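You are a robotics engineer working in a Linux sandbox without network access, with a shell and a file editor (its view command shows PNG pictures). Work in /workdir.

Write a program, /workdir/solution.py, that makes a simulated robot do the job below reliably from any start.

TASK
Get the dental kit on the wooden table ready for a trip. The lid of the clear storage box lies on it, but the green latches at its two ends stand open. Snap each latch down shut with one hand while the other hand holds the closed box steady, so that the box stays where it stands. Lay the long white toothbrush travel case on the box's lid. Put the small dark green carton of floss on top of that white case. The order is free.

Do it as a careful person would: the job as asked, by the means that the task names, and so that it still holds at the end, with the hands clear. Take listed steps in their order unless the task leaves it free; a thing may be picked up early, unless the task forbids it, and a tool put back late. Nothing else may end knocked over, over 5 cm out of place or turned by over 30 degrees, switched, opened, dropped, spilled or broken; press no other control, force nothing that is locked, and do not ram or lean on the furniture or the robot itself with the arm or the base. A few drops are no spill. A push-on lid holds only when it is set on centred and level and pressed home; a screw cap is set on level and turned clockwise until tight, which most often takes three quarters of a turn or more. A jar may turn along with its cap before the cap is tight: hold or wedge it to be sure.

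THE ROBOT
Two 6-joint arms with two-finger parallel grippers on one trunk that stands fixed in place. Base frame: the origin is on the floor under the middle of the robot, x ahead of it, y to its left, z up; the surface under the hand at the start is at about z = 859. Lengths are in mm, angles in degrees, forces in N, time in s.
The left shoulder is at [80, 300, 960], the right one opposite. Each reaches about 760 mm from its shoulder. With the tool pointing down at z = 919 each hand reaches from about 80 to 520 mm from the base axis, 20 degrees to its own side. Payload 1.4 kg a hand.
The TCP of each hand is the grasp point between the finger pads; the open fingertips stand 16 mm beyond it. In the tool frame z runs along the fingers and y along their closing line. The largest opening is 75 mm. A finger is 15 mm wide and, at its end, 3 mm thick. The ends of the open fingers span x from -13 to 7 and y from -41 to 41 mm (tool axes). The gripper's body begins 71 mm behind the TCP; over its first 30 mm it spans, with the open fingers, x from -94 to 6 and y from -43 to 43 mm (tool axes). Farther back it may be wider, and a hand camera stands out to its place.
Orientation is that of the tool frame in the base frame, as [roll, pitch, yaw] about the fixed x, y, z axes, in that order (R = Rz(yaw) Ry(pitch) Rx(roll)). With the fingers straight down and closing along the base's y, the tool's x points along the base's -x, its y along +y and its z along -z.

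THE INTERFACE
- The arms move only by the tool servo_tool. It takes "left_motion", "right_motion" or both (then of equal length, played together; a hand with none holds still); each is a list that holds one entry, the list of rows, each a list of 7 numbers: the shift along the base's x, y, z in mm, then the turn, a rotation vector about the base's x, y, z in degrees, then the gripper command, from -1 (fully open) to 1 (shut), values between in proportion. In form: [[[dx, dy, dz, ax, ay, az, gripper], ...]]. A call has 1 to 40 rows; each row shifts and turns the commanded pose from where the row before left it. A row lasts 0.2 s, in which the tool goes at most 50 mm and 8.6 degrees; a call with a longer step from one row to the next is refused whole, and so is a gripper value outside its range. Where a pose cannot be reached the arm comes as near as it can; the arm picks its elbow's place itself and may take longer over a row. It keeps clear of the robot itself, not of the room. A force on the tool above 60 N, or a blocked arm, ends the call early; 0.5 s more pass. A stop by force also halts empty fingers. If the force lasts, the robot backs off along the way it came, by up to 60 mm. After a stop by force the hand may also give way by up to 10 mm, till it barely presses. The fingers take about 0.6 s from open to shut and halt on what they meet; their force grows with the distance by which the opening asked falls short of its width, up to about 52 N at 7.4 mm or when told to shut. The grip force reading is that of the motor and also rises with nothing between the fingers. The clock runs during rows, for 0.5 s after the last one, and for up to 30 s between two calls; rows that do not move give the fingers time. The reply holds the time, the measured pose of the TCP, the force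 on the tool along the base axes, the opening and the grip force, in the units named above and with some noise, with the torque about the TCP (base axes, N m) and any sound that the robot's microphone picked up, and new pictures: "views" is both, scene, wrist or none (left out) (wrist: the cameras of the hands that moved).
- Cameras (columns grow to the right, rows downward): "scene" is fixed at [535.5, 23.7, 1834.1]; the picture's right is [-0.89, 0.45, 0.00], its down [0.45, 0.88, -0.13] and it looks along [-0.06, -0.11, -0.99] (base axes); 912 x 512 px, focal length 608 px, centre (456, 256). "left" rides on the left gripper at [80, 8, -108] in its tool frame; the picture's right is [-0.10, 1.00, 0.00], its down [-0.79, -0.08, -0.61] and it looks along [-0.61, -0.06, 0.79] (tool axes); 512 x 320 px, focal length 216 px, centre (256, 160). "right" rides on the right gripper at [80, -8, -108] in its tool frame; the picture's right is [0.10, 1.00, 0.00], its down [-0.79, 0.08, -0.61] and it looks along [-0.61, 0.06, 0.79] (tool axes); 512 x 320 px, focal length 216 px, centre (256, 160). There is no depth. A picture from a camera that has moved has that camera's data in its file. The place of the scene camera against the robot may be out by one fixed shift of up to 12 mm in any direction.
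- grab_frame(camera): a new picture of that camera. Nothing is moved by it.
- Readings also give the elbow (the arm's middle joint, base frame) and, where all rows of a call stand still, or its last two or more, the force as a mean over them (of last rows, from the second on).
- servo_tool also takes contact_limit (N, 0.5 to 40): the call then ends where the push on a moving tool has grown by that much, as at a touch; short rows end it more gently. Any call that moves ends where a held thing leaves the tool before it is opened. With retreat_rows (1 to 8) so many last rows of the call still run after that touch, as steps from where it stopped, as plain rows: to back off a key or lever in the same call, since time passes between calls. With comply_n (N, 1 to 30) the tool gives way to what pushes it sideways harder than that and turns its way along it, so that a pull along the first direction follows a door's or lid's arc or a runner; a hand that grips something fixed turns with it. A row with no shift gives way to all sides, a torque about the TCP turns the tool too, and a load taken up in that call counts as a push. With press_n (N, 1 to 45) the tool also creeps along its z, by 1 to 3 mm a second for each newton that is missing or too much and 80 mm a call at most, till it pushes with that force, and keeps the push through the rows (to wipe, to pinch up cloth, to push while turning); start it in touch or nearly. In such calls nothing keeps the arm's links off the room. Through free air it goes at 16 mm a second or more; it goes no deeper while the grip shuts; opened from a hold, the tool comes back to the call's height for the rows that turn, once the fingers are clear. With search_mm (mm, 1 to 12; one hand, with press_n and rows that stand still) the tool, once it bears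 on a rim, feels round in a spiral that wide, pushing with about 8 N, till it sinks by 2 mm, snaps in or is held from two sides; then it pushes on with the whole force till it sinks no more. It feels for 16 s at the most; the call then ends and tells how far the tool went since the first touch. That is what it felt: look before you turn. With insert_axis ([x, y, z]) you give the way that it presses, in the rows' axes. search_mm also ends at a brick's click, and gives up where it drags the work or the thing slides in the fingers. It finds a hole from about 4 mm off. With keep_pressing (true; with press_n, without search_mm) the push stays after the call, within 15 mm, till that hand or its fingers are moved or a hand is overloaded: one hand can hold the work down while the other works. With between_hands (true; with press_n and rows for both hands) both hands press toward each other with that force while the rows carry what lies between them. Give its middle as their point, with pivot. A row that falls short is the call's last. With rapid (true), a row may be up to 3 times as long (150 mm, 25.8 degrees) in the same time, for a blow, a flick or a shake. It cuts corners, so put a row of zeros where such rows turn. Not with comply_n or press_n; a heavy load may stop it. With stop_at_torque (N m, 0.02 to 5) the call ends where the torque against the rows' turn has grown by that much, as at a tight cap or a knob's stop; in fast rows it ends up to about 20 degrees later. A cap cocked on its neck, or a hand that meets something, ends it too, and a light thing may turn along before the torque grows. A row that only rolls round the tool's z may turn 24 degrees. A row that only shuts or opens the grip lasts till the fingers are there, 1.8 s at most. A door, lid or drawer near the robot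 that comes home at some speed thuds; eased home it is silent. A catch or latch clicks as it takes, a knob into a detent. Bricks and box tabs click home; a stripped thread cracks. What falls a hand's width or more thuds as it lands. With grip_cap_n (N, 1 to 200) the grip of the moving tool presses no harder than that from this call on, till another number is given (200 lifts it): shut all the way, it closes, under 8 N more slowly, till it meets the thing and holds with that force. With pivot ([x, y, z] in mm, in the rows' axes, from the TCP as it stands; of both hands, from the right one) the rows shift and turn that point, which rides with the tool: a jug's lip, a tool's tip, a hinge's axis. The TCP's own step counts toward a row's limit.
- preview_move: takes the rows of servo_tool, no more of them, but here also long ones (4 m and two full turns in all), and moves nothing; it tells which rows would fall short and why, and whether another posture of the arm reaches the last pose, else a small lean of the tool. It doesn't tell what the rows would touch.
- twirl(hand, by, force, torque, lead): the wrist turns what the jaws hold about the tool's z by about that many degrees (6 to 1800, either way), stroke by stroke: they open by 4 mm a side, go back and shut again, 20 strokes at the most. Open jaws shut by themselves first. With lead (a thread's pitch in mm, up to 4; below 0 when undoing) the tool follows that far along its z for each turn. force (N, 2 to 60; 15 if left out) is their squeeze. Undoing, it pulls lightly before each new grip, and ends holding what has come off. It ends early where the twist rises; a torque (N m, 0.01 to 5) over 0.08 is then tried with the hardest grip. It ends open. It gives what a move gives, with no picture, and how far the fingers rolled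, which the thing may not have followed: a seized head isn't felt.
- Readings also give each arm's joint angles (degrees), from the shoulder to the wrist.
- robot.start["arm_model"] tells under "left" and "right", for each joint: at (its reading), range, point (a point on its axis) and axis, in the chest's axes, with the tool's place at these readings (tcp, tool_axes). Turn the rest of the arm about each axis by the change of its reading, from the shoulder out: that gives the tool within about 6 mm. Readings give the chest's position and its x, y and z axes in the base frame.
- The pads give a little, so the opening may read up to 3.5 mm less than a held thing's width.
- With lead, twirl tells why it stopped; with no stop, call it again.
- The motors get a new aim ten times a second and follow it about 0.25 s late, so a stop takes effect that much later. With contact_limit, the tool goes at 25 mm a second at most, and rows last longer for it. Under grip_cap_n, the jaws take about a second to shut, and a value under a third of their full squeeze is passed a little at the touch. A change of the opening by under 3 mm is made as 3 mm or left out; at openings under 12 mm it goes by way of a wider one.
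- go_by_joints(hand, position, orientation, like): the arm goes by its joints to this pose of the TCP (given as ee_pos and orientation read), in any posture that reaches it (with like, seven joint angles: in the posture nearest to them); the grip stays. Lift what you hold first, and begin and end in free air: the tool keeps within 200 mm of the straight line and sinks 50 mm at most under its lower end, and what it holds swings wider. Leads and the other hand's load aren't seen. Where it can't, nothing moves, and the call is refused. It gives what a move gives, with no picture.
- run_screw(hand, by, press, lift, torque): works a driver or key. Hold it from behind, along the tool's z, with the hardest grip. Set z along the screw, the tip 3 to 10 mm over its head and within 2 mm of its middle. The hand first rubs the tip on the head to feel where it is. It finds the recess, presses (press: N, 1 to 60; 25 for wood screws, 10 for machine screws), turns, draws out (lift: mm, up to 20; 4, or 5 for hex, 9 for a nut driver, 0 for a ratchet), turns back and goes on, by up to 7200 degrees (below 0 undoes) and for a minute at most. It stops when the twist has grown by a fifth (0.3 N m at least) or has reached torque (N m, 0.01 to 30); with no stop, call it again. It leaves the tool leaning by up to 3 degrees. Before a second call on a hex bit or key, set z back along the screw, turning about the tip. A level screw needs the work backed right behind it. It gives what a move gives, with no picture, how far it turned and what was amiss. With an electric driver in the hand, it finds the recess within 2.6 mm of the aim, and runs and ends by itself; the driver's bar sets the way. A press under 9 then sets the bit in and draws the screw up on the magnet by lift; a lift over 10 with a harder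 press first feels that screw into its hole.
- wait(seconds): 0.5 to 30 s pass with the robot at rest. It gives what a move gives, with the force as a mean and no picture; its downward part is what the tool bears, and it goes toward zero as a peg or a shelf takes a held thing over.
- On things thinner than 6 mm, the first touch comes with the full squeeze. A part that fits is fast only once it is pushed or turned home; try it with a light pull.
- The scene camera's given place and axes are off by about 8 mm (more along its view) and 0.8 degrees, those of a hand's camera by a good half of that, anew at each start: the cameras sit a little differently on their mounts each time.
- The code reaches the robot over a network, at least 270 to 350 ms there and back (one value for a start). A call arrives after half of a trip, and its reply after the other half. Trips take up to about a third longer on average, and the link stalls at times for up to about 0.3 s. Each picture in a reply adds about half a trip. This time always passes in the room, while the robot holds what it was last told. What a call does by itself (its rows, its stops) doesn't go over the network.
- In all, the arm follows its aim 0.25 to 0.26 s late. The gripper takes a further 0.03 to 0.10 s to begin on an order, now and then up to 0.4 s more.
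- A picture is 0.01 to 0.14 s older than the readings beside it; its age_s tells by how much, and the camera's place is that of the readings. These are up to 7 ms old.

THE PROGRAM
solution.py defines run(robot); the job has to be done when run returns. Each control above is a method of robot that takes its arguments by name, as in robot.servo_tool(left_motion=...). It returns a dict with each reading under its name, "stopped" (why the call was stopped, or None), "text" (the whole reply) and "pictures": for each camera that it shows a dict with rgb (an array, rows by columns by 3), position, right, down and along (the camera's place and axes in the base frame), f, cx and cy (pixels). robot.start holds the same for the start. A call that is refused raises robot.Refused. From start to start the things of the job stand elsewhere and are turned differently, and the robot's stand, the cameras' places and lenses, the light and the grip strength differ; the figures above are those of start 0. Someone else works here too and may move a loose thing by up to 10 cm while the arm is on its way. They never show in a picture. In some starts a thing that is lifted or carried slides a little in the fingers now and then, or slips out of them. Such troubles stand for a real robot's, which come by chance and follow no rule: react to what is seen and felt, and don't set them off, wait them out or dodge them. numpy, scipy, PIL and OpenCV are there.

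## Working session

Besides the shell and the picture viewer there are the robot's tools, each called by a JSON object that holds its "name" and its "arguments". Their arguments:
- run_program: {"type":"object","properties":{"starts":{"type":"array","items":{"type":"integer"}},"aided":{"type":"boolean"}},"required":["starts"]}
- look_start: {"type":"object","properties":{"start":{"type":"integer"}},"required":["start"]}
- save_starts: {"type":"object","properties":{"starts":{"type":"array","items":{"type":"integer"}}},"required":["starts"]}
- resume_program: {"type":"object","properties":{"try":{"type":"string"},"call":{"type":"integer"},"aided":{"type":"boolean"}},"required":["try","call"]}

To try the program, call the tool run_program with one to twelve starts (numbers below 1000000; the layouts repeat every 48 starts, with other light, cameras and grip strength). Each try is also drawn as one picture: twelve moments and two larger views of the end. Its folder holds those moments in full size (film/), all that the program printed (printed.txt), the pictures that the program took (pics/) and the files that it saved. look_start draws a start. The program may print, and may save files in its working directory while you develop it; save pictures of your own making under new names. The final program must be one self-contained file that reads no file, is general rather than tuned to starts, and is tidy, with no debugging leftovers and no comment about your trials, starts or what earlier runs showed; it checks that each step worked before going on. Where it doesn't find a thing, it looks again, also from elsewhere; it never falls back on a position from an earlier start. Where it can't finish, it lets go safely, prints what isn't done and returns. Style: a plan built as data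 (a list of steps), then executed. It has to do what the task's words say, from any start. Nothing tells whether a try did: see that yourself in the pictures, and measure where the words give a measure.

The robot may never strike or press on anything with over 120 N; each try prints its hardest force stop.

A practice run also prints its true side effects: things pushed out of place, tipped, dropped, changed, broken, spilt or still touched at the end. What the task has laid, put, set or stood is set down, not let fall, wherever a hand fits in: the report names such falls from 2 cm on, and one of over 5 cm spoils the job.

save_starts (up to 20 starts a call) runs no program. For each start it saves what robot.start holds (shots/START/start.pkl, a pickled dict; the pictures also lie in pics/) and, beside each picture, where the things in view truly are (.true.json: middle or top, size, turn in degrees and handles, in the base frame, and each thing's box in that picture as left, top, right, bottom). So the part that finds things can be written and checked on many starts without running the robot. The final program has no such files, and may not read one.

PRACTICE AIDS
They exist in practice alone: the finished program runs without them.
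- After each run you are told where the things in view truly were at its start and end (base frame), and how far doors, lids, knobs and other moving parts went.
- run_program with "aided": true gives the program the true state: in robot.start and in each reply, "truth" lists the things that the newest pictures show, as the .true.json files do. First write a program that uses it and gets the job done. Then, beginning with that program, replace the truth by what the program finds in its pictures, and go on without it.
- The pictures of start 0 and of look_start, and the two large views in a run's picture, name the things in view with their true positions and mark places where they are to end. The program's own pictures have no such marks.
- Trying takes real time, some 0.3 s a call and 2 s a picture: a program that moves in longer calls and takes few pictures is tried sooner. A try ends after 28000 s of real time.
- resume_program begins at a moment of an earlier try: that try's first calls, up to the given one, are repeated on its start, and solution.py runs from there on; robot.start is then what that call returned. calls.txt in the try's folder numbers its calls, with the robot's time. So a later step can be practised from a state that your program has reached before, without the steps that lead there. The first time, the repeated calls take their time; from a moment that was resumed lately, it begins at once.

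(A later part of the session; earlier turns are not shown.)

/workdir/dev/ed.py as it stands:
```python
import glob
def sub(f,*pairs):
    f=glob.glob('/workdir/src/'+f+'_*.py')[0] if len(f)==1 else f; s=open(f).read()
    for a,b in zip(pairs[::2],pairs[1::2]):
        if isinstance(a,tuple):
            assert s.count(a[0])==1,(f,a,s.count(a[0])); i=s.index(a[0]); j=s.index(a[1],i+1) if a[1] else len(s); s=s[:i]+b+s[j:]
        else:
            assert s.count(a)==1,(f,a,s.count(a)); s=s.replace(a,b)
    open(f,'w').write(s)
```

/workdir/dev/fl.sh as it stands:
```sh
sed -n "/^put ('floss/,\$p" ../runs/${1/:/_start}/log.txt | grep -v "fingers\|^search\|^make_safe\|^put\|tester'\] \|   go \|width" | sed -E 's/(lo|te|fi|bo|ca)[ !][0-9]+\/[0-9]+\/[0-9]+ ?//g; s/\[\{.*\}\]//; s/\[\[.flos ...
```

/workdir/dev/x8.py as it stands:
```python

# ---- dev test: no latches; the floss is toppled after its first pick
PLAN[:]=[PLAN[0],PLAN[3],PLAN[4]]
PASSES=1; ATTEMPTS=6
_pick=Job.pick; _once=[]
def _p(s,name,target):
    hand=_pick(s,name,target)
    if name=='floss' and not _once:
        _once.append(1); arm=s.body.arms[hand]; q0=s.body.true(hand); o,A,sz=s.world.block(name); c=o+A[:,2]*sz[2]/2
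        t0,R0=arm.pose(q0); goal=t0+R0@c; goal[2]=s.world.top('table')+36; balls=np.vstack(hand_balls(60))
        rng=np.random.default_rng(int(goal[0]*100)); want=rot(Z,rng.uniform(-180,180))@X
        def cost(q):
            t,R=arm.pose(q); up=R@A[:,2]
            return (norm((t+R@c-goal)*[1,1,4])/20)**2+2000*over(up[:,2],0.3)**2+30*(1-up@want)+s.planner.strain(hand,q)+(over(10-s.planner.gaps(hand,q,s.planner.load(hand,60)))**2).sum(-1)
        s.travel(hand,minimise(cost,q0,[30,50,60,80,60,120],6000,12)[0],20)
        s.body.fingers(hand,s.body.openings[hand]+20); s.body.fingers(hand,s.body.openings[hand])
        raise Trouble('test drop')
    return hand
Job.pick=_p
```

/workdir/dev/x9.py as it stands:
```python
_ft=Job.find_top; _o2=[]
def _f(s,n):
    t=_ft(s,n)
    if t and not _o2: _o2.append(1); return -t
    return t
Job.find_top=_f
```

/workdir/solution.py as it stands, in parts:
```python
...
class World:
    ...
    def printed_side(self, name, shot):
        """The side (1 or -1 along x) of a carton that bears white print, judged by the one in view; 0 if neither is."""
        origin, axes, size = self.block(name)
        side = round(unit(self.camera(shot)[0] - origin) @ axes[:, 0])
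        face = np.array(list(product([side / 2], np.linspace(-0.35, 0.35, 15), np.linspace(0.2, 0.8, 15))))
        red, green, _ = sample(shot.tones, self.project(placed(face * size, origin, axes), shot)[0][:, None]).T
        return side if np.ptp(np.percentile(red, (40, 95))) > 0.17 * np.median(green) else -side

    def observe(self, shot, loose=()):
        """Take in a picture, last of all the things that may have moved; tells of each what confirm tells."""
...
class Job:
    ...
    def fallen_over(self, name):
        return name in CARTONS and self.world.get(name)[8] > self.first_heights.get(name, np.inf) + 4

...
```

```bash
cd /workdir/dev && bash fl.sh 086:1024 | head -70; cat tk.py
```

```text
   plan ('left', 'floss', 'case', 0) 29 [-38.    0.    0.   -0.    0.    0.4   0.1]
   plan ('left', 'floss', 'case', 1) 30 [ -45.3    0.     0.    -0.2    0.    -1.4 -128.5]
   plan ('left', 'floss', 'case', 2) 193 [ 33.5  -6.4 -20.    0.7   0.   -7.8 -36.9]
   plan ('left', 'floss', 'case', 3) 94 [ 32.2   8.7  -9.3   1.4   0.   -5.  -24.3]
   19 observe #44 left  fl 93/55/2 fl 89/56/0 fl 64/49/0 fl!32/36/0 
   20 observe #47 left  fl 100/49/2 fl 98/50/0 fl 59/42/0 fl!32/30/0 
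   21 observe #49 left  fl 88/41/1 fl 89/41/0 fl 59/33/0 fl!38/22/0 
TROUBLE test drop #58
release ('left', 'floss', 'table') #59 cpu 29
   22 observe #63 scene   fl 59/59/6 fl 66/60/0 
   plan ('left', 'floss', 'case', 0) 101 [-38.9  -2.7 -19.7   0.6   0.   -0.5  12.1]
   plan ('left', 'floss', 'case', 2) 102 [ -37.6    9.    13.9    0.7    0.    -0.4 -200. ]
   plan ('left', 'floss', 'case', 3) 30 [-45.3   0.    0.   -0.2   0.   -1.5  52.2]
   23 observe #66 left  fl!25/47/1 fl!18/47/0 fl!34/47/1 fl!16/47/0 fl!34/47/1 fl!46/47/0 fl 98/58/0 fl 68/47/0 
   24 observe #68 left  fl 91/63/2 fl 96/63/0 fl 88/66/1 fl!46/50/0 
   plan ('left', 'floss', 'case', 0) 87 [-38.9  -2.3 -16.5   0.7   0.    4.1  11.1]
   plan ('left', 'floss', 'case', 2) 111 [-36.8  10.2  14.8  -0.1   0.    4.8 153. ]
   plan ('left', 'floss', 'case', 3) 30 [-45.3   0.    0.   -0.1   0.   -2.6  52.6]
   25 observe #72 left  fl!36/46/1 fl!48/46/0 fl 89/57/0 fl 59/45/0 
   26 observe #74 left  fl 96/63/2 fl 98/63/0 fl 89/65/1 fl!46/50/0 
   printed 1 [ 0.1  1.  -0. ]
   plan ('left', 'floss', 'case', 0) 129 [ 53.6 -14.6   8.3   0.4   0.    8.3 115.2]
   plan ('left', 'floss', 'case', 1) 280 [  53.2   16.6  -20.     6.     0.    -8.5 -185.5]
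   plan ('left', 'floss', 'case', 2) 212 [-55.    2.3  20.   -8.4   0.    6.5 179. ]
   plan ('left', 'floss', 'case', 3) 232 [-55.  -20.  -20.    0.1   0.    0.1 180.2]
   plan ('left', 'floss', 'case', 0) 91 [-39.2  -2.2 -17.3   0.1   0.    2.2  24.5]
   plan ('left', 'floss', 'case', 2) 130 [21.3 15.1 -0.5  0.7  0.  -2.  55.7]
   plan ('left', 'floss', 'case', 3) 32 [-45.3   0.    0.   -0.7   0.   -3.8  53.4]
   27 observe #77 left  fl 96/59/0 fl 96/58/0 fl!46/47/0 fl 64/48/0 
   28 observe #80 left  fl 91/61/0 fl 61/53/1 fl 62/47/0 
   29 observe #83 left  fl 84/61/0 fl 84/59/0 fl!52/55/0 fl 62/43/0 
   30 observe #92 scene [['case']]  
   31 observe #94 left  fl 100/75/2 fl 100/76/0 
   32 observe #98 left  fl 100/71/0 fl 100/72/0 
release ('left', 'floss', 'case') #99 cpu 82
TROUBLE the floss lies on its side #101
   33 observe #105 scene   fl 96/74/0 
   34 observe #107 right  fl 95/84/1 fl 93/84/0 fl 93/94/1 fl!41/57/0 
   plan ('left', 'floss', 'case', 0) 79 [-55.    0.1  -3.   -0.    0.   -1.4   1.4]
   plan ('left', 'floss', 'case', 1) 118 [ 38.8  -1.8 -16.2   5.1   0.   24.3  53.8]
   plan ('left', 'floss', 'case', 2) 96 [45.   5.5  4.1  6.1  0.  -8.7 54.4]
   plan ('left', 'floss', 'case', 3) 49 [-46.7   0.    0.   -0.2   0.   -1.8  51.3]
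   plan ('right', 'floss', 'case', 0) 51 [-43.7   0.    0.   -0.1   0.   -6.8  31.5]
   plan ('right', 'floss', 'case', 1) 182 [-55.  -11.3 -20.    1.8   0.   -7.1   2.4]
   plan ('right', 'floss', 'case', 3) 180 [ 38.6  12.2 -20.   -1.5   0.  -20.5  48.9]
   35 observe #112 left  fl!45/50/1 fl!46/50/1 fl!45/50/1 fl!50/50/0 fl 100/61/0 fl 66/49/0 
   36 observe #115 right  fl 86/84/1 fl 95/93/0 fl!41/58/0 
   plan ('left', 'floss', 'case', 0) 78 [-54.7   0.1  -2.5  -0.    0.    4.7  -1.8]
   plan ('left', 'floss', 'case', 1) 108 [ 39.3  -0.9 -15.1   5.5   0.    7.8  51.5]
   plan ('left', 'floss', 'case', 2) 103 [45.3  5.9  5.3  5.8  0.  -1.5 54.7]
   plan ('left', 'floss', 'case', 3) 48 [-46.8   0.    0.   -0.1   0.   -1.7  51.1]
   plan ('right', 'floss', 'case', 0) 50 [-43.7   0.    0.   -0.1   0.   -7.   31.3]
   plan ('right', 'floss', 'case', 1) 176 [-55.  -10.6 -20.    1.1   0.   -0.5   0.5]
   plan ('right', 'floss', 'case', 3) 174 [ 38.6  11.6 -20.    0.3   0.  -17.4  48.7]
   37 observe #120 left  fl!46/50/0 fl!48/50/0 fl 100/61/0 fl 64/49/0 
   38 observe #123 right  fl 91/83/2 fl 93/83/1 fl 93/94/2 fl!41/57/0 
   plan ('left', 'floss', 'case', 0) 77 [-54.7   0.1  -2.2  -0.    0.   -0.5  -1.7]
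   plan ('left', 'floss', 'case', 1) 109 [ 40.1  -0.1 -15.    6.7   0.   18.5  52.4]
   plan ('left', 'floss', 'case', 2) 102 [ 45.    5.5   5.3   6.6   0.  -16.8  52.8]
   plan ('left', 'floss', 'case', 3) 48 [-46.8   0.    0.   -0.1   0.    1.8 127.8]
   plan ('right', 'floss', 'case', 0) 49 [-43.8   0.    0.   -0.1   0.   -6.7  31.3]
   plan ('right', 'floss', 'case', 1) 173 [-55.  -10.2 -20.    1.3   0.   -9.3  -2.8]
   plan ('right', 'floss', 'case', 3) 171 [ 38.7  11.3 -20.   -0.5   0.  -18.2  48.8]
   39 observe #128 left  fl!46/49/0 fl!48/49/0 fl 100/59/0 fl 64/48/0 
   40 observe #131 right  fl 79/82/1 fl 93/94/0 fl!39/57/0 
   plan ('left', 'floss', 'case', 0) 77 [-55.    0.1  -2.6  -0.2   0.    1.1   2. ]
   plan ('left', 'floss', 'case', 1) 120 [ 37.1  -3.1 -15.8  -0.7   0.  -22.7  49.9]
   plan ('left', 'floss', 'case', 2) 98 [44.7  5.5  4.5  6.4  0.  -4.4 54.6]
   plan ('left', 'floss', 'case', 3) 47 [-46.8   0.    0.   -0.1   0.   -1.6  51.1]
   plan ('right', 'floss', 'case', 0) 49 [-43.6   0.    0.   -0.8   0.   -6.4  31.6]
import sys,pickle,json,time,glob,os
for _f in sorted(glob.glob('/workdir/src/[a-d]_*.py')): exec(compile(open(_f).read(),_f,'exec'))
np.set_printoptions(suppress=True,precision=1,linewidth=200)
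NAMES={'box':'clear storage box','case':'toothbrush travel case','floss':'mint floss pack','lozenges':'throat lozenges pack','tester':'battery tester'}
def shots_of(rep,last=None):
    r=rep if 'left_ee_pos' in rep else last
    j={h:np.delete(np.array(r[h+'_joint angles'],float),2) for h in HANDS}; o={h:r[h+'_gripper_width'] for h in HANDS}
    return {c:Shot(c,p,j,o) for c,p in rep.get('pictures',{}).items()}
def truth(rep):
    t=rep['truth']
    if isinstance(t,dict): t=t.get('things',t)
    return {x['name']:x for x in t}
def start_truth(i):
    T={}
    for c in('left','right','scene'): T.update({x['name']:x for x in json.load(open(f'/workdir/shots/{i}/pics/000_{c}.true.json'))['things']})
    return T
def err(w,n,T,joints=None):
    t=T.get(NAMES[n])
    if t is None or n not in w.things: return None
    o,A,s=w.block(n,None,joints); c=o+A[:,2]*s[2]/2
    y=heading(A[:,0])-t['yaw']-(90 if t['size'][0]>t['size'][1] else 0)
    return np.r_[c-t['centre'],(y+90)%180-90]
def draw(w,shot,rgb,k=1):
    im=rgb.copy(); cl=w.clear_of_robot(shot); im[...,2]=np.where(cl>0,im[...,2],np.minimum(im[...,2].astype(int)+50,255))
    im=cv2.resize(im,None,fx=k,fy=k,interpolation=cv2.INTER_CUBIC if k>1 else cv2.INTER_AREA)
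    for p in [n for n in w.things if n!='box']+(list(LATCH_END) if 'box' in w.things else [])+(['finger A','finger B'] if shot.camera in HANDS else []):
        px,d=w.project(w.points(p,shot),shot)
        if d.min()<10: continue
        q=(np.clip((px+.5)*k-.5,-3000,3000)*16).astype(np.int32); f=p.startswith('fi')
        cv2.polylines(im,[q if f else cv2.convexHull(q)],not f,(255,0,255),1,cv2.LINE_AA,4)
    return im
def sheet(tiles,cols,out='/workdir/dev/z.png'):
    h=max(t.shape[0] for t in tiles); wd=max(t.shape[1] for t in tiles)
    M=np.zeros((h*((len(tiles)+cols-1)//cols),wd*cols,3),np.uint8)
    for k,t in enumerate(tiles): M[k//cols*h:k//cols*h+t.shape[0],k%cols*wd:k%cols*wd+t.shape[1]]=t
    cv2.imwrite(out,M[...,::-1])
def label(im,s):
    im=np.ascontiguousarray(im); cv2.putText(im,str(s),(4,14),0,.45,(0,0,0),3); cv2.putText(im,str(s),(4,14),0,.45,(255,255,0),1); return im
def load(i):
    s=pickle.load(open(f'/workdir/shots/{i}/start.pkl','rb')); sh=shots_of(s)
    return s,sh,World({h:Arm(h,s) for h in HANDS},sh)
import functools,copy
def rdir(r): return r if os.path.isdir(r) else sorted(glob.glob('/workdir/runs/'+(r.replace(':','_start') if ':' in r else '*_start'+r)))[-1]
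@functools.lru_cache(4)
def dbg(r): return pickle.load(open(rdir(r)+'/dbg.pkl','rb'))
def recall(r,k,when='before'):
    D,MV,st=dbg(r); d=D[k]; c,meta,j,o=d['shot']
    mp=dict(zip([0]+[n for n,kw,_ in MV if kw.get('views')],sorted({int(os.path.basename(f).split('_')[0]) for f in glob.glob(rdir(r)+'/pics/*.png')})))
    rgb=np.ascontiguousarray(cv2.imread('%s/pics/%03d_%s.png'%(rdir(r),mp[meta['call']],c))[...,::-1]); sh=Shot(c,dict(meta,rgb=rgb),j,o)
    w=World({h:Arm(h,st) for h in HANDS},{h:sh for h in HANDS}); w.mounts=d['mounts']; m,P,th=copy.deepcopy(d[when]); k_=len(w.mean)-len(m); w.mean,w.covariance=np.pad(m,(0,k_)),np.pad(P,(0,k_)); w.things={k:Thing(**v) for k,v in th.items()}
    return w,sh,rgb,d
def dots(w,sh,im,names,k):
    for n in names:
        if n not in w.things: continue
        for p in (LATCH_END if n=='box' else [n]):
            _,pl,nm=w.outline(p,sh,w.mean); fo,va,iv=w.edges(pl,nm,4,n,sh,w.clear_view(p,sh))
            for a,b,v,i in zip(pl,fo,va,iv):
                if i: cv2.circle(im,tuple(((b if v else a)*k+k/2).astype(int).tolist()),2,(0,80,255) if v else (255,0,0),-1)
    return im
```

```bash
cd /workdir && cat src/a_geom.py src/c_motion.py
```

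```text
"""Get the dental kit ready: shut both latches, lay the case on the lid, put the floss on the case.

One Kalman filter holds the places and sizes of the things together with the errors of the cameras
and the joints; it is fed by the outlines seen in the pictures. Hand poses are chosen by a search
over reach and clearance. Forces are made by commanding the soft joints beyond where they stand.
Units: mm, degrees, N.
"""
import re
from contextlib import suppress
from copy import deepcopy
from dataclasses import dataclass, field
from itertools import product, takewhile

import cv2
import numpy as np
from scipy.spatial.distance import cdist
from scipy.spatial.transform import Rotation

PLAN = [
    dict(step="survey", goal="find the things"),
    dict(step="shut_latch", goal="snap the first latch shut", args=("latch A",)),
    dict(step="shut_latch", goal="snap the second latch shut", args=("latch B",)),
    dict(step="put", goal="lay the toothbrush case on the lid", args=("case", "box")),
    dict(step="put", goal="put the floss on the case", args=("floss", "case")),
    dict(step="withdraw", goal="take the hands clear and check the result"),
]
ATTEMPTS, PASSES = 4, 2                               # of a step in a row, and through the plan

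X, Y, Z = np.eye(3)
DOWN = np.diag([-1.0, 1.0, -1.0])
HANDS = ("left", "right")
OTHER = dict(left="right", right="left")

# First guesses (width, length, height), which the pictures then correct.
SIZES = dict(box=(160, 262, 81), lozenges=(24, 49.5, 41.5), floss=(29, 44, 19.3),
             case=(50.5, 194, 33), tester=(62, 89, 22))
TABLE_HEIGHT = 859
RAISED = dict(case=("box",), floss=("box", "case"))   # what a thing may lie on, besides the table
LEEWAY = dict(box=(38, 30, 200), case=(0, 55, 200))   # for what is set on a thing: across, along, turn
CARRIED, CARTONS = ("case", "floss"), ("floss",)      # a carton is frail and has print on its top
GRIP_FORCE, PINCH_FORCE, NO_CAP = dict(case=16, floss=4), 2, 200
SPARE_OPENING = dict(case=26, floss=20)
ASKEW = dict(case=11, floss=5)                        # by which a held thing may seem too wide
DETENT_PUSHES = (4, 6, 9)                             # on an open latch, one after the other till it gives
# On a folded latch till it clicks: the force, and the share of the widest lead that it may take.
# The first one lasts. The last one, which the robot itself ends, is for a latch that has withstood an attempt.
PUSHES = ((8, 0.65), (18, 1), (26, 1), (33, 1), (40, 1), (46, 1), (52, 1.35))
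HOLD_FORCE = 48                                       # of the other hand on the lid
TABLE_GRIP, PAD_GRIP = 0.19, 0.54                     # sideways force that they surely bear, for each N downward
PUSH_DEPTHS = (20, 23)                                # below its hinge, for a level and for an upright finger
LEVEL = 0.35                                          # the sine of the slope up to which a finger counts as level
LATCH_END = {"latch A": 1, "latch B": -1}
HINGE_INSET = (3.4, 4.0)                              # from the lid's end and from its top
LATCH_PLATE = ((-38.7, -2.5, 5), (38.7, 26.5, 8.5))   # of an open latch, from its hinge's middle

# Sections of a finger in the tool frame: z, back x, front x, thickness.
FINGER = np.array([(16, -4.8, 5.9, 2), (8, -9.9, 5.6, 3.8), (0, -16.3, 5.3, 5.6), (-8, -22.1, 5, 7),
                   (-17, -28.4, 4.8, 10.2), (-26, -34.9, 4.7, 14.2), (-36, -43, 4.6, 18.5),
                   (-46, -60, 4.5, 22.8), (-58, -90, 5, 24)])
PARKED = np.array([-27, -15, 106, 72, 90, 0.0])       # joint angles of an arm that is out of the way
LOOKOUTS = [(500, 220), (520, -220), (650, 150), (680, -150), (420, 60), (420, -60), (520, 380), (520, -400)]
STIFFNESS = np.array([80, 80, 80, 10, 10, 10])        # of the joints, N m per radian
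WIDEST_LEAD = (265, 54, 29.2)                         # of a command: shift, turn, one joint; more counts as blocked


class Trouble(Exception):
    """A step has not worked."""


# ---------------------------------------------------------------- geometry

def norm(v):
    return np.linalg.norm(v, axis=-1)


def unit(v):
    return v / (norm(v)[..., None] + 1e-9)


def over(value, limit=0):
    return np.maximum(value - limit, 0)


def ramp(value, zero, one):
    return np.clip((value - zero) / (one - zero), 0, 1)


def rot(axis, degrees):
    """Rotation matrices about one unit axis."""
    angle, cross = np.radians(degrees)[..., None, None], np.cross(np.eye(3), axis)
    return np.eye(3) + np.sin(angle) * cross + (1 - np.cos(angle)) * (cross @ cross)


def spin(vector):
    """Rotation matrices of rotation vectors."""
    return Rotation.from_rotvec(np.radians(vector)).as_matrix()


def heading(v):
    return np.degrees(np.arctan2(v[..., 1], v[..., 0]))


def apply(axes, v):
    return (axes @ v[..., None])[..., 0]


def placed(points, origin, axes):
    """Points given in a frame, in that frame's parent."""
    return origin[..., None, :] + points @ np.swapaxes(axes, -1, -2)


def corners(low, high):
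    return np.array([[x, y, z] for x in (low[0], high[0]) for y in (low[1], high[1])
                     for z in (low[2], high[2])], float)


def rounded_bar():
    """The toothbrush case at unit size: a rounded section and chamfered ends."""
    angle = np.radians(np.arange(7.5, 360, 15))
    x, z = (np.sign(v) * abs(v) ** (2 / 3.5) for v in (np.cos(angle), np.sin(angle)))
    return np.concatenate([np.c_[x * width, np.full(len(x), end * length), 0.5 + z * height] for end in (1, -1)
                           for width, length, height in ((0.5, 0.487, 0.5), (0.45, 0.5, 0.42))])


BRICK = corners((-0.5, -0.5, 0), (0.5, 0.5, 1))
BAR = rounded_bar()


def block_distance(points, block):
    """Signed distance of points from a block, given as (middle of its foot, axes, size)."""
    origin, axes, size = block
    beyond = abs((points - origin) @ axes - Z * size / 2) - size / 2
    return norm(over(beyond)) + np.minimum(beyond.max(-1), 0)


def fingertip(finger):
    """In the tool frame: the tip of the shut fingers (0) or of one of the open ones (1, -1)."""
    return np.array([0.5, 38.5 * finger, 14])


def hand_balls(opening):
    """Groups of balls (x, y, z, radius) in the tool frame: two fingers, body, camera."""
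    z, back, front, thick = FINGER.T
    radius = thick / 2
    fingers = [np.concatenate([np.c_[x, side * (opening / 2 + radius), z - 1, radius]
                               for x in (back + radius, front - radius)]) for side in (1, -1)]
    reach = max(opening / 2 + 12, 30)
    body = [(x, y, -76, 20) for x in (-8, -44, -80) for y in (-reach, 0, reach)] + [(-44, 0, -125, 38)]
    camera = [(15, 0, -122, 18), (50, 0, -122, 18), (88, 0, -119, 29)]
    return fingers + [np.array(body, float), np.array(camera, float)]


def minimise(cost, centre, spread, count=1500, rounds=8):
    """Random search that breeds the best rows of parameters; returns the best row and its cost."""
    rng = np.random.default_rng(0)
    centre, spread = np.array(centre, float), np.array(spread, float)
    rows = np.vstack([centre, centre + spread * rng.uniform(-1, 1, (count, len(centre)))])
    costs = cost(rows)
    for k in range(rounds):
        best = np.argsort(costs)[:max(2, count // 60 >> k)]
        new = rows[rng.choice(best, count // 4)]
        new = new + rng.normal(size=new.shape) * spread * 0.2 * 0.68 ** k
        new = np.clip(new, centre - spread, centre + spread)
        rows, costs = np.vstack([rows[best], new]), np.r_[costs[best], cost(new)]
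    return rows[costs.argmin()], costs.min()


class Arm:
    """Kinematics of one arm; all methods take stacks of joint angles or poses."""
    SHOULDER, UPPER, FOREARM, DROP = 20, 264, np.array([245, 0, 60.0]), 74
    TOOL = np.array([44, 0, 166.3])

    def __init__(self, hand, start):
        model = start["arm_model"][hand]
        points = np.array(model["point"]) + start["chest position"]
        self.side = 1 if hand == "right" else -1
        self.base = np.r_[points[0, :2], points[1, 2]]
        self.low, self.high = np.delete(model["range"], 2, 0).T
        self.straight = np.degrees(np.arctan2(self.FOREARM[2], self.FOREARM[0]))
        self.low[2] = self.straight + 8

    def chain(self, q):
        """Shoulder, elbow, wrist joint, wrist centre and tool axes."""
        swing = rot(Z, self.side * q[..., 0])
        upper, fore, wrist = (swing @ rot(Y, q[..., 1:2 + k].sum(-1) - 90 * k) for k in range(3))
        shoulder = self.base + swing @ X * self.SHOULDER
        elbow = shoulder + upper @ Z * self.UPPER
        joint = elbow + fore @ self.FOREARM
        axes = wrist @ rot(X, self.side * (90 - q[..., 4])) @ rot(Z, -self.side * q[..., 5]) @ DOWN
        return shoulder, elbow, joint, joint - wrist @ Z * self.DROP, axes

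    def pose(self, q):
        *_, centre, axes = self.chain(q)
        return centre + axes @ self.TOOL, axes

    def solve(self, tcp, axes):
        """Joint angles of a pose; beyond reach the elbow's angle goes on falling below its limit."""
        centre = tcp - axes @ self.TOOL - self.base
        swing = heading(centre)
        wrist = rot(Z, -swing) @ axes @ DOWN
        pitch = np.arctan2(wrist[..., 0, 2], wrist[..., 2, 2])
        lean, roll = np.arcsin(np.clip(wrist[..., 1, 2], -1, 1)), np.arctan2(wrist[..., 1, 0], wrist[..., 1, 1])
        out = norm(centre[..., :2]) + self.DROP * np.sin(pitch) - self.SHOULDER
        up = centre[..., 2] + self.DROP * np.cos(pitch)
        upper, fore = self.UPPER, norm(self.FOREARM)
        cosine = (out ** 2 + up ** 2 - upper ** 2 - fore ** 2) / (2 * upper * fore)
        bend = np.arccos(np.clip(cosine, -1, 1)) - 2 * over(cosine, 1)
        lift = np.arctan2(out, up) - np.arctan2(fore * np.sin(bend), upper + fore * np.cos(bend))
        lift, bend, pitch, lean, roll = np.degrees(np.broadcast_arrays(lift, bend, pitch, lean, roll))
        bend = bend + self.straight
        return np.stack([self.side * swing, lift, bend, pitch - lift - bend + 180,
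                         90 + self.side * lean, -self.side * roll], -1)

    def within_reach(self, q):
        """Joint angles that come as near as may be to those of a pose beyond reach."""
        return q + over(self.low[2] - 2 - q[..., 2:3]) * [0, -0.5, 1, -0.5, 0, 0]

    def pushing(self, q, tip, force):
        """The command under which a fingertip that is held at q pushes with this force."""
        tcp, axes = self.pose(q[..., None, :] + np.vstack([np.zeros(6), 0.01 * np.eye(6)]))
        tip = tcp + axes @ tip
        torque = (tip[..., 1:, :] - tip[..., :1, :]) @ force / np.radians(0.01) / 1000
        return q + np.degrees(torque / STIFFNESS)

    def wind_up(self, q, tip, force):
        """The share of the widest allowed lead that this push takes."""
        command = self.pushing(q, tip, force)
        (tcp, axes), (aim, aim_axes) = self.pose(q), self.pose(command)
        turn = np.degrees(np.arccos(np.clip(((axes * aim_axes).sum((-1, -2)) - 1) / 2, -1, 1)))
        return (np.stack([norm(aim - tcp), turn, abs(command - q).max(-1)], -1) / WIDEST_LEAD).max(-1)

    def balls(self, q, hand):
        """Centres and radii of the hand's balls, followed by those along the arm."""
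        shoulder, elbow, joint, centre, axes = self.chain(q)
        across = rot(Z, self.side * q[..., 0]) @ Y
        motor, arch = 64 * np.cross(across, unit(joint - centre)), 20 * np.cross(unit(joint - elbow), across)
        links = [centre, centre + motor, joint + 0.8 * motor, joint, *np.linspace(joint, elbow, 5)[1:4] + arch,
                 elbow, (elbow + shoulder) / 2]
        tool = placed(hand[:, :3], centre + axes @ self.TOOL, axes)
        return np.concatenate([tool, np.stack(links, -2)], -2), np.r_[hand[:, 3], 44, 40, 36, 46, 40, 42, 52, 55, 45]


# ---------------------------------------------------------------- choosing poses

ROUGH_HAND = np.array([(0, 0, 4, 14), (-12, 0, -22, 28), (-22, 0, -66, 40), (-68, 36, -66, 34), (-68, -36, -66, 34),
                       (-44, 0, -122, 38), (40, 0, -122, 20), (88, 0, -119, 28)], float)
ELBOW_ROOM = np.r_[np.zeros(len(ROUGH_HAND) + 4), 10, 20, 30, 30, 20]   # which the robot keeps free of the other arm
TRUNK = np.array([20.0, 0, 700]), np.eye(3), np.array([240.0, 900, 220])
FIRM_PUSH, FIRM_HOLD = (0, -32, -6.4), (0, 19, -44)    # the forces that poses are chosen for, in a hinge's axes
TIP_HALF = np.array([5.3, 1.5, 2])     # half the size of a fingertip
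PICK_BACKOFF = (90, 35, 0)      # along the fingers: the far look, the near look, the grasp


def leaning(rows):
    """Tool axes from rows of (lean about x, lean about y, roll)."""
    return spin(rows[..., :3] * [1, 1, 0]) @ rot(Z, rows[..., 2]) @ DOWN


@dataclass
class Latching:
    """How the hands share the work on a latch."""
    latch: str
    pusher: str
    holder: str
    finger: int                 # 0 for both together, 1 or -1 for one of the open ones
    push: np.ndarray            # the pusher's leaning and its shift along the hinge
    hold: np.ndarray            # the holder's leaning and its place from the hinge

    def uprightness(self):
        return -leaning(self.push)[2, 2]


class Planner:
    """Chooses true joint angles that reach a goal with room to spare."""

    def __init__(self, world):
        self.world, self.arms = world, world.arms
        self.wariness = 0       # further room between the arms
        self.side_near = 0      # of the thing that is being taken: a side that is to end facing the robot

    def strain(self, hand, q, margin=8):
        """Cost of coming near the joints' limits."""
        arm, reading = self.arms[hand], q - self.world.joint_error(hand)
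        left = np.minimum(reading - arm.low, arm.high - reading)
        return (0.1 * over(margin - left) ** 2 + 20 * over(-left)).sum(-1)

    def gaps(self, hand, q, balls, but=()):
        """The arm's distance from the table, from the robot's trunk and from each thing."""
        centres, radii = self.arms[hand].balls(q, balls)
        distances = [centres[..., 2] - self.world.top("table")]
        distances += [block_distance(centres, block) for block in (TRUNK, *self.world.obstacles(but).values())]
        return np.stack([(distance - radii).min(-1) for distance in distances], -1)

    def arm_gap(self, hand, q, other_q):
        own, own_radii = self.arms[hand].balls(q, ROUGH_HAND)
        other, radii = self.arms[OTHER[hand]].balls(other_q, ROUGH_HAND)
        between = cdist(own.reshape(-1, 3), other.reshape(-1, 3)) - np.resize(radii + ELBOW_ROOM, other.size // 3)
        return (between.min(-1).reshape(own.shape[:-1]) - own_radii - ELBOW_ROOM).min(-1) - self.wariness

    def crowding(self, hand, q, balls, but=()):
        """Cost of a working pose near the table or near things; the fingertips may go nearer than the rest."""
        tips = balls[:, 2] > -20
        near, rest = self.gaps(hand, q, balls[tips], but), self.gaps(hand, q, balls[~tips], but)
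        return (over(9 - near[..., 1:]) ** 2).sum(-1) + 0.5 * (over(12 - rest) ** 2).sum(-1)
< truncated lines 305-407 >
...orce), 3)
                + 100 * over(arm.wind_up(q[:, -1], tip, force), 0.7) ** 2
                + 3 * over(too_near).max(-1) ** 2 + 15 * (1 + tool[:, 2, 2])
                + self.crowding(hand, q[:, -1], balls, ("box", latch)))

    def latch_push(self, hand, latch, finger, other_q):
        """The best way for this finger to push a latch, leaving room for the other arm: cost and row."""
        force = self.world.hinge(latch)[1] @ FIRM_PUSH

        def cost(rows):
            q = self.latch_stroke(hand, latch, finger, rows)
            return (self.touch_cost(hand, latch, finger, q, force) + (rows[:, 3] / 12) ** 2 + 5 * abs(finger)
                    + 0.15 * over(50 - self.arm_gap(hand, q[:, ::5], other_q)).max(-1))

        return minimise(cost, np.zeros(4), [85, 85, 180, 24], 3000, 10)[::-1]

    def box_hold(self, hand, latch, line, other_q, other_aim):
        """The best way to hold the box against a push at this place along the hinge: cost and row.
        The other arm goes through other_q and is commanded as far as other_aim."""
        force = self.world.hinge(latch)[1] @ FIRM_HOLD

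        def cost(rows):
            q = self.lid_touch(hand, latch, rows)
            aim, up = self.arms[hand].pushing(q[:, -1], fingertip(0), force), leaning(rows)[:, 2]
            return (self.touch_cost(hand, latch, 0, q, force) + 0.02 * over(20 - self.arm_gap(hand, aim, other_aim)) ** 2
                    + 0.3 * over(30 - self.arm_gap(hand, q[:, ::2], other_q)).max(-1) ** 2
                    + 1000 * (over(abs(up[:, 1]), 0.4) ** 2 + over(-up[:, 0], 0.1) ** 2)    # both pads' ends are to bear
                    + ((rows[:, 3] - line) / 12) ** 2 + ((rows[:, 4] + 165) / 30) ** 2)

        return minimise(cost, [0, 0, 0, 0, -155], [65, 65, 180, 50, 65], 3000)[::-1]

    def latching(self, latch):
        """The best way to share a latch between the hands."""
        force, ways = self.world.hinge(latch)[1] @ FIRM_PUSH, []
        for pusher, holder in OTHER.items():
            unhindered = self.lid_touch(holder, latch, self.box_hold(holder, latch, 0, PARKED, PARKED)[1])[-1]
            (cost, push), finger = min(((self.latch_push(pusher, latch, finger, unhindered), finger)
                                        for finger in (0, 1, -1)), key=lambda way: way[0][0])
            stroke = self.latch_stroke(pusher, latch, finger, push)
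            aim = self.arms[pusher].pushing(stroke[-1], fingertip(finger), force)
            hold_cost, hold = self.box_hold(holder, latch, push[3], stroke[[0, 2, -1]], aim)
            ways.append((cost + 0.5 * hold_cost, Latching(latch, pusher, holder, finger, push, hold)))
        return min(ways, key=lambda way: way[0])[1]

    def setting_down(self, hand, target, grip, rows, heights, tilt=0):
        """Joint angles that hold a thing at these heights over a target, its far side tilted up by so much.
        grip: the thing's foot and axes in the tool frame; rows: (across, along, turn) on the target."""
        origin, axes, size = self.world.block(target)
        tool = rot(Z, heading(axes[:, 0]) + rows[..., 2]) @ np.swapaxes(grip[1], -1, -2)
        tool = rot(unit(np.cross(origin - self.arms[hand].base, Z)), tilt) @ tool
        tcp = origin + rows[..., :2] @ axes.T[:2] + size[2] * Z - apply(tool, grip[0])
        return self.arms[hand].solve(tcp[..., None, :] + np.outer(heights, Z), tool[..., None, :, :])

    def setting_cost(self, hand, name, target, grip, rows, balls):
        q = self.setting_down(hand, target, grip, rows, (30, 0))
        cost = self.strain(hand, q).max(-1) + self.crowding(hand, q[:, 1], balls[balls[:, 2] < -20], (name,))
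        askew, (origin, axes, _) = abs((rows[:, 2] + 90) % 180 - 90), self.world.block(target)
        if self.side_near:
            cost += 60 * (1 + self.side_near * (rot(Z, rows[:, 2]) @ axes)[:, 0, 0])
        if target != "box":
            return cost + (askew / 25) ** 2 + (rows[:, 1] / 15) ** 2
        from_other = norm((origin + rows[:, :2] @ axes.T[:2] - self.arms[OTHER[hand]].base)[:, :2])
        return (cost + (askew / 12) ** 2 + (rows[:, 0] / 10) ** 2 + (rows[:, 1] / 10) ** 2
                + (over(from_other, 540) / 20) ** 2)

    def setting(self, hand, name, target):
        """The best row for setting down what the hand holds."""
        origin, axes, size = self.world.block(name)
        balls = np.vstack(hand_balls(min(abs(axes[1]) @ size + 20, 75)))
        return minimise(lambda rows: self.setting_cost(hand, name, target, (origin, axes), rows, balls),
                        [0, 0, 0], LEEWAY[target], 1000)[0]

    def lowering(self, hand, name, target, row, heights):
        """Joint angles that hold what is in the hand over its target, as level as the arm's reach allows."""
        tilts = np.arange(0, 12, 0.5)
        ways = self.setting_down(hand, target, self.world.block(name), row, heights, tilts)
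        return ways[np.argmin(self.strain(hand, ways).max(-1) + tilts ** 2 / 2)]

    def grip(self, name, quarter, rows):
        """A thing's foot and axes in the tool frame, and the opening that goes round it.
        rows: (tilt about the closing line, roll and turn against the thing, shift along the gripped faces)."""
        size = self.world.upright(name)[2]
        tool = rot(Z, 90 * quarter + rows[..., 2]) @ rot(X, rows[..., 1]) @ rot(Y, rows[..., 0]) @ DOWN
        opening = min(size[1 - quarter % 2] + SPARE_OPENING[name], 75)
        height = 4.5 + 5.5 * abs(tool[..., 2, 0]) + over(opening / 2 * abs(tool[..., 2, 1]), 2.5)
        middle = rows[..., 3:4] * rot(Z, 90 * quarter)[:, 0] + size[2] / 2 * Z
        tip = middle + tool[..., 2] * ((height - size[2] / 2) / tool[..., 2, 2])[..., None]
        axes = np.swapaxes(tool, -1, -2)
        return (FINGER[0, 0] * Z - apply(axes, tip), axes), opening

    def taking(self, hand, name, grip):
        """Joint angles that approach a thing and end with it at this place in the tool frame."""
        origin, axes, _ = self.world.upright(name)
        tool = (axes @ np.swapaxes(grip[1], -1, -2))[..., None, :, :]
        return self.arms[hand].solve(origin - apply(tool, grip[0][..., None, :] + np.outer(PICK_BACKOFF, Z)), tool)

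    def transfer(self, hand, name, target, quarter):
        """The best grasp from one side that also lets the hand set the thing on its target: cost and row."""
        length = self.world.upright(name)[2][quarter % 2]

        def cost(rows):
            grip, opening = self.grip(name, quarter, rows)
            balls, q = np.vstack(hand_balls(opening)), self.taking(hand, name, grip)
            return (self.strain(hand, q).max(-1) + self.crowding(hand, q, balls, (name,)).max(-1)
                    + self.crowding(hand, q[:, 2], balls[balls[:, 2] < -70])
                    + self.setting_cost(hand, name, target, grip, rows[:, 4:], balls)
                    + ((rows[:, :4] / [18, 2, 3, length / 16]) ** 2).sum(-1) + opening / 2.5)

        def best(skew, handicap):
            row, least = minimise(cost, np.zeros(7), [55, skew, skew, 0.3 * length, *LEEWAY[target]], 2400, 10)
            return least + handicap, row

        return min(best(0, 0), best(20, 25), key=lambda way: way[0]) if name in CARTONS else best(20, 0)


# ---------------------------------------------------------------- moving

class Body:
    """Drives the arms by joint angles; keeps the newest readings, and whether the last move made a click."""
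    FRICTION = np.array([0.17, 0.73, 0.45, 0.32, 0.3, 0.24])    # degrees by which a moving joint trails

    def __init__(self, robot):
        self.robot, self.clicked = robot, False
        self.arms = {hand: Arm(hand, robot.start) for hand in HANDS}
        shots = self.read(robot.start)
        self.world = World(self.arms, shots)
        for hand in HANDS:
            self.world.observe(shots[hand])
        self.command, self.adrift = dict(self.joints), []
        self.aim = dict.fromkeys(HANDS, 75)
        self.lead = {hand: np.zeros(6) for hand in HANDS}

    def read(self, reply):
        self.joints = {hand: np.delete(np.array(reply[hand + "_joint angles"], float), 2) for hand in HANDS}
        self.openings = {hand: reply[hand + "_gripper_width"] for hand in HANDS}
        self.squeezes = {hand: reply[hand + "_grasp_force"] for hand in HANDS}
        self.clicked |= any(line.startswith("heard") and "click" in line for line in reply["text"].splitlines())
        return {camera: Shot(camera, picture, self.joints, self.openings)
                for camera, picture in (reply.get("pictures") or {}).items()}

    def true(self, hand):
        return self.joints[hand] + self.world.joint_error(hand)

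    def place(self, hand):
        return self.arms[hand].pose(self.true(hand))[0]

    def tip(self, hand, finger):
        tcp, axes = self.arms[hand].pose(self.true(hand))
        return tcp + axes @ fingertip(finger)

    def holds(self, hand):
        return self.openings[hand] > 8 and self.squeezes[hand] > 0.6

    def anchor(self, hand):
        """Rows are relative, so after a stop the commanded pose has to be made known again."""
        tcp, axes = self.arms[hand].pose(self.command[hand])
        angles = Rotation.from_matrix(axes).as_euler("xyz", degrees=True)
        try:
            reply = self.robot.go_by_joints(hand=hand, position=tcp.tolist(), orientation=angles.tolist(),
                                            like=np.insert(self.command[hand], 2, 0).tolist())
        except self.robot.Refused:
            return
        self.read(reply)
        if reply["stopped"]:
            self.command[hand] = self.joints[hand]
        else:
            self.adrift.remove(hand)

    def drive(self, commands, step=30, rest=0, and_back=False, patience=3, **options):
        """Send the hands through lists of commanded joint angles, by at most step mm a row, and rest for some rows."""
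        for hand in list(self.adrift):
            self.anchor(hand)
        self.clicked = False
        paths = {hand: np.vstack([self.command[hand], np.clip(path, self.arms[hand].low - [0, 0, 4, 0, 0, 0] + 0.5,
                                                              self.arms[hand].high - 0.5)])
                 for hand, path in commands.items()}

        def rows(hand, q):
            tcp, axes = self.arms[hand].pose(q)
            turns = Rotation.from_matrix(axes[1:] @ np.swapaxes(axes[:-1], 1, 2)).as_rotvec()
            return np.c_[np.diff(tcp, axis=0), np.degrees(turns), np.full(len(turns), 1 - self.aim[hand] / 37.5)]

        def play(pieces):
            motions = {hand + "_motion": [rows(hand, q).tolist()] for hand, q in pieces.items()}
            reply = self.robot.servo_tool(**motions, **options)
            return reply, self.read(reply)

        def along(path, marks):
            return np.stack([np.interp(marks, np.arange(len(path)), column) for column in path.T], -1)

        count = len(next(iter(paths.values())))
        marks = np.linspace(0, count - 1, 20 * count - 19)
        fine = np.array([rows(hand, along(path, marks)) for hand, path in paths.items()])
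        need = np.maximum(norm(fine[..., :3]) / step, norm(fine[..., 3:6]) / min(7.5, step / 2)).max(0)
        run = np.r_[0, np.cumsum(need + 1e-9)]
        marks = np.interp(np.linspace(0, run[-1], int(run[-1]) + 2), run, marks)
        marks = np.r_[marks, [marks[-1]] * rest, marks[-2::-1] if and_back else []]
        for first in range(0, len(marks) - 1, 40):
            pieces = {hand: along(path, marks[first:first + 41]) for hand, path in paths.items()}
            reply, shots = play(pieces)
            short = re.search(r"out of reach\D*(\d*)", reply["text"])
            if short and and_back and not reply["stopped"]:     # the hands still press, and have to ease off together
                play({hand: q[int(short[1] or 1)::-1] for hand, q in pieces.items()})
            if reply["stopped"] or short:
                self.command.update({hand: self.joints[hand] for hand in paths})
                self.adrift += [hand for hand in paths if hand not in self.adrift]
                if patience and "left the tool" in reply["text"] and all(map(self.holds, paths)):
                    # A light hold may seem lost for a moment: go on from here.
                    ahead = {hand: path[norm(path - self.joints[hand]).argmin():] for hand, path in paths.items()}
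                    return self.drive(ahead, step, rest, patience=patience - 1, **options)
                raise Trouble(f"a move ended early ({reply['stopped'] or 'out of reach'})")
            self.command.update({hand: q[-1] for hand, q in pieces.items()})
        return shots

    def follow(self, hand, path, step=30, within=None):
        """Move through true joint angles, then correct till within so many mm."""
        arm, correction = self.arms[hand], 0
        path = arm.within_reach(np.atleast_2d(path) - self.world.joint_error(hand))
        for _ in range(3):
            commands, last = [], self.joints[hand]
            for q in path:
                moving = abs(q - last) > 0.08
                self.lead[hand] = lead = np.where(moving, np.sign(q - last) * self.FRICTION, self.lead[hand])
                commands += ([] if commands else [last + lead]) + [q + lead + correction]
                last = np.where(moving, q, last)
            self.drive({hand: commands}, step, rest=1)
            if within is None or norm(arm.pose(path[-1])[0] - arm.pose(self.joints[hand])[0]) < within:
                return
            path, correction = path[-1:], correction + 0.5 * (path[-1] - self.joints[hand])

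    def wind_up(self, hand, finger, force):
        return self.arms[hand].wind_up(self.joints[hand], fingertip(finger), force)

    def pressing(self, hand, finger, force, utmost=0.65):
        """The command under which a fingertip pushes on what it touches, within this share of the widest lead."""
        force = force / max(1, self.wind_up(hand, finger, force) / utmost)
        return {hand: [self.arms[hand].pushing(self.joints[hand], fingertip(finger), force)]}

    def fingers(self, hand, opening, **options):
        self.aim[hand] = min(opening, 75)
        self.drive({hand: [self.command[hand]]}, rest=3, **options)

    def pinch(self, hand, width):
        """Close the fingers on a frail thing, a millimetre farther each time, till they just hold it.
        They are exact only in moves of several millimetres, asked a little short of a whole number."""
        for _ in range(8):
            self.fingers(hand, min(self.openings[hand], width + 2) + 7)
            with suppress(Trouble):     # so light a touch may come and go, which ends the call
                self.fingers(hand, self.openings[hand] - 7.7)
            if self.squeezes[hand] >= PINCH_FORCE:
                return

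    def shoot(self, camera):
        hand = camera if camera in HANDS else HANDS[0]
        return self.drive({hand: [self.command[hand]]}, views="wrist" if camera in HANDS else "scene")[camera]
```

```bash
cd /workdir/dev && python3 - <<'E'
from ed import sub
sub('d',"""                top = world.observe(shot, [name])[name] and self.fallen_over(name) and world.printed_side(name, shot)
""","""                top = world.observe(shot)[name] and world.printed_side(name, shot)
""")
E
cd /workdir; cat src/[a-d]_*.py dev/x8.py dev/x9.py dev/hook.py > solution.py; python3 -m py_compile solution.py; cat dev/hook.py
```

```text
# ---- dev hook
import pickle, copy, time, traceback
_run=run
def run(robot):
    np.set_printoptions(suppress=True,precision=1,linewidth=250)
    L=open('log.txt','w'); D=[]; T={}; N=[0]; W=[None]; B=[None]; MV=[]
    def say(*a): print(*a,file=L,flush=True)
    def note(r):
        t=r.get('truth')
        if t:
            if isinstance(t,dict): t=t.get('things',t)
            T.update({x['name']:x for x in t})
        for p in (r.get('pictures') or {}).values(): p['call']=N[0]
    class Proxy:
        start=robot.start; Refused=robot.Refused
        def __getattr__(s,k):
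            def f(**kw):
                r=getattr(robot,k)(**kw); N[0]+=1; note(r)
                ex=[l for l in r['text'].split('\n') if l.startswith('heard') or 'reach' in l or 'stopp' in l or 'itself' in l]
                if ex or r['stopped']: say('   #%d'%N[0],r['stopped'],ex)
                MV.append((N[0],kw,{k:v for k,v in r.items() if k not in('pictures','truth')}))
                return r
            return f
    note(robot.start)
    def wrap(cls,name,before=None,after=None):
        f=getattr(cls,name)
        def g(s,*a,**k):
            if before: before(s,*a,**k)
            r=f(s,*a,**k)
            if after: after(r,s,*a,**k)
            return r
        setattr(cls,name,g)
    def meta(r,s,camera,picture,*a): s.meta={k:v for k,v in picture.items() if k!='rgb'}
    wrap(Shot,'__init__',None,meta)
    wrap(Body,'__init__',lambda s,*a:B.__setitem__(0,s))
    F=[]
    def snap(w): return w.mean.copy(),w.covariance.copy(),copy.deepcopy({k:vars(t) for k,t in w.things.items()})
    def pre(kind):
        def f(w,*a,**k):
            W[0]=w; F.clear(); sh=[x for x in a if isinstance(x,Shot)][0]
            D.append(dict(kind=kind,args=[x for x in a if x is not sh],kw=k,shot=(sh.camera,sh.meta,sh.joints,sh.openings),before=snap(w),truth=dict(T),mounts=w.mounts))
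        return f
    def post(r,w,*a,**k):
        d=D[-1]; d['after']=snap(w); c=d['shot'][0]; j=''
        if c in HANDS: j=w.tool(c,d['shot'][2])[0]-w.tool(c,d['shot'][2],d['before'][0])[0]
        say('  ',len(D)-1,d['kind'],'#%d'%d['shot'][1]['call'],c,d['args'],j,*(F if d['kind']!='find' else sorted([f for f in F if '!' not in f],key=lambda f:int(f[3:].split('/')[0]))[-2:]),r if d['kind']=='find' else '')
    wrap(World,'observe',pre('observe'),post); wrap(World,'find',pre('find'),post)
    wrap(World,'fit',None,lambda f,w,n,s,*a:f and F.append('%s%s%.0f/%.0f/%.0f'%(n[:2],' ' if f.good() else '!',f.share*100,f.cover*100,f.surprise)))
    for n in('survey','shut_latch','put','withdraw','make_safe','search','release'):
        if hasattr(Job,n): wrap(Job,n,lambda s,*a,n=n,**k:say(n,a,'#%d'%N[0],'cpu %.0f'%time.process_time()))
    wrap(Job,'check_held',lambda s,h,n:say('   width',s.body.openings[h],s.body.squeezes[h],'#%d'%N[0]))
    wrap(Planner,'transfer',None,lambda r,s,*a:r[0]<300 and say('   plan',a,round(r[0]),r[1]))
    wrap(Planner,'latching',None,lambda r,s,*a:say('   plan',*vars(r).values()))
    wrap(Trouble,'__init__',lambda s,*a:say('TROUBLE',*a,'#%d'%N[0]))
    def fol(r,s,h,path,step=30,within=None,free=True):
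        if step<=18: say('   go',h,'#%d'%N[0],'err',s.arms[h].pose(s.true(h))[0]-s.arms[h].pose(np.atleast_2d(path)[-1])[0],'F',np.array(MV[-1][2][h+'_force']))
    wrap(Body,'follow',None,fol)
    WAY=[None]
    wrap(World,'printed_side',None,lambda r,w,n,s:say('   printed',r,w.block(n)[1][:,0]*r))
    wrap(Job,'push_latch',lambda s,way,*a:say('   force %.2f'%a[2],*[(f@s.world.hinge(way.latch)[1]).round().astype(int) for f in s.latch_forces(way,*a)]))
    wrap(World,'find',None,lambda r,w,n,s:n=='box' and say('   latches',*[round(w.get(l)[0]) for l in LATCH_END]))
    wrap(Body,'fingers',None,lambda r,s,h,o,grip_cap_n=0:grip_cap_n<200 and say('   fingers',round(o,1),s.openings[h],s.squeezes[h]))
    def sn(s,way): WAY[0]=way
    wrap(Job,'snap_latch',sn)
    def lv(s,way): WAY[0]=None
    wrap(Job,'leave_latch',lv)
    def rd(r,s,reply):
        way=WAY[0]
        if way:
            o,A=s.world.hinge(way.latch); out=[]
            for h,f in((way.pusher,way.finger),(way.holder,0)):
                p,R=s.world.tool(h,s.joints); out+=[(p+R@(fingertip(f)-(h==way.pusher)*TIP_HALF*np.tanh(4*A[:,1]@R))-o)@A,(np.array(reply[h+'_force'])@A).round().astype(int)]
            say('   push #%d'%N[0],*out)
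    wrap(Body,'read',None,rd)
    try: _run(Proxy())
    except Exception: say(traceback.format_exc()); raise
    finally:
        say('END #%d'%N[0],'cpu %.0f'%time.process_time()); pickle.dump((D,MV,{k:v for k,v in robot.start.items() if k!='pictures'}),open('dbg.pkl','wb'))
```

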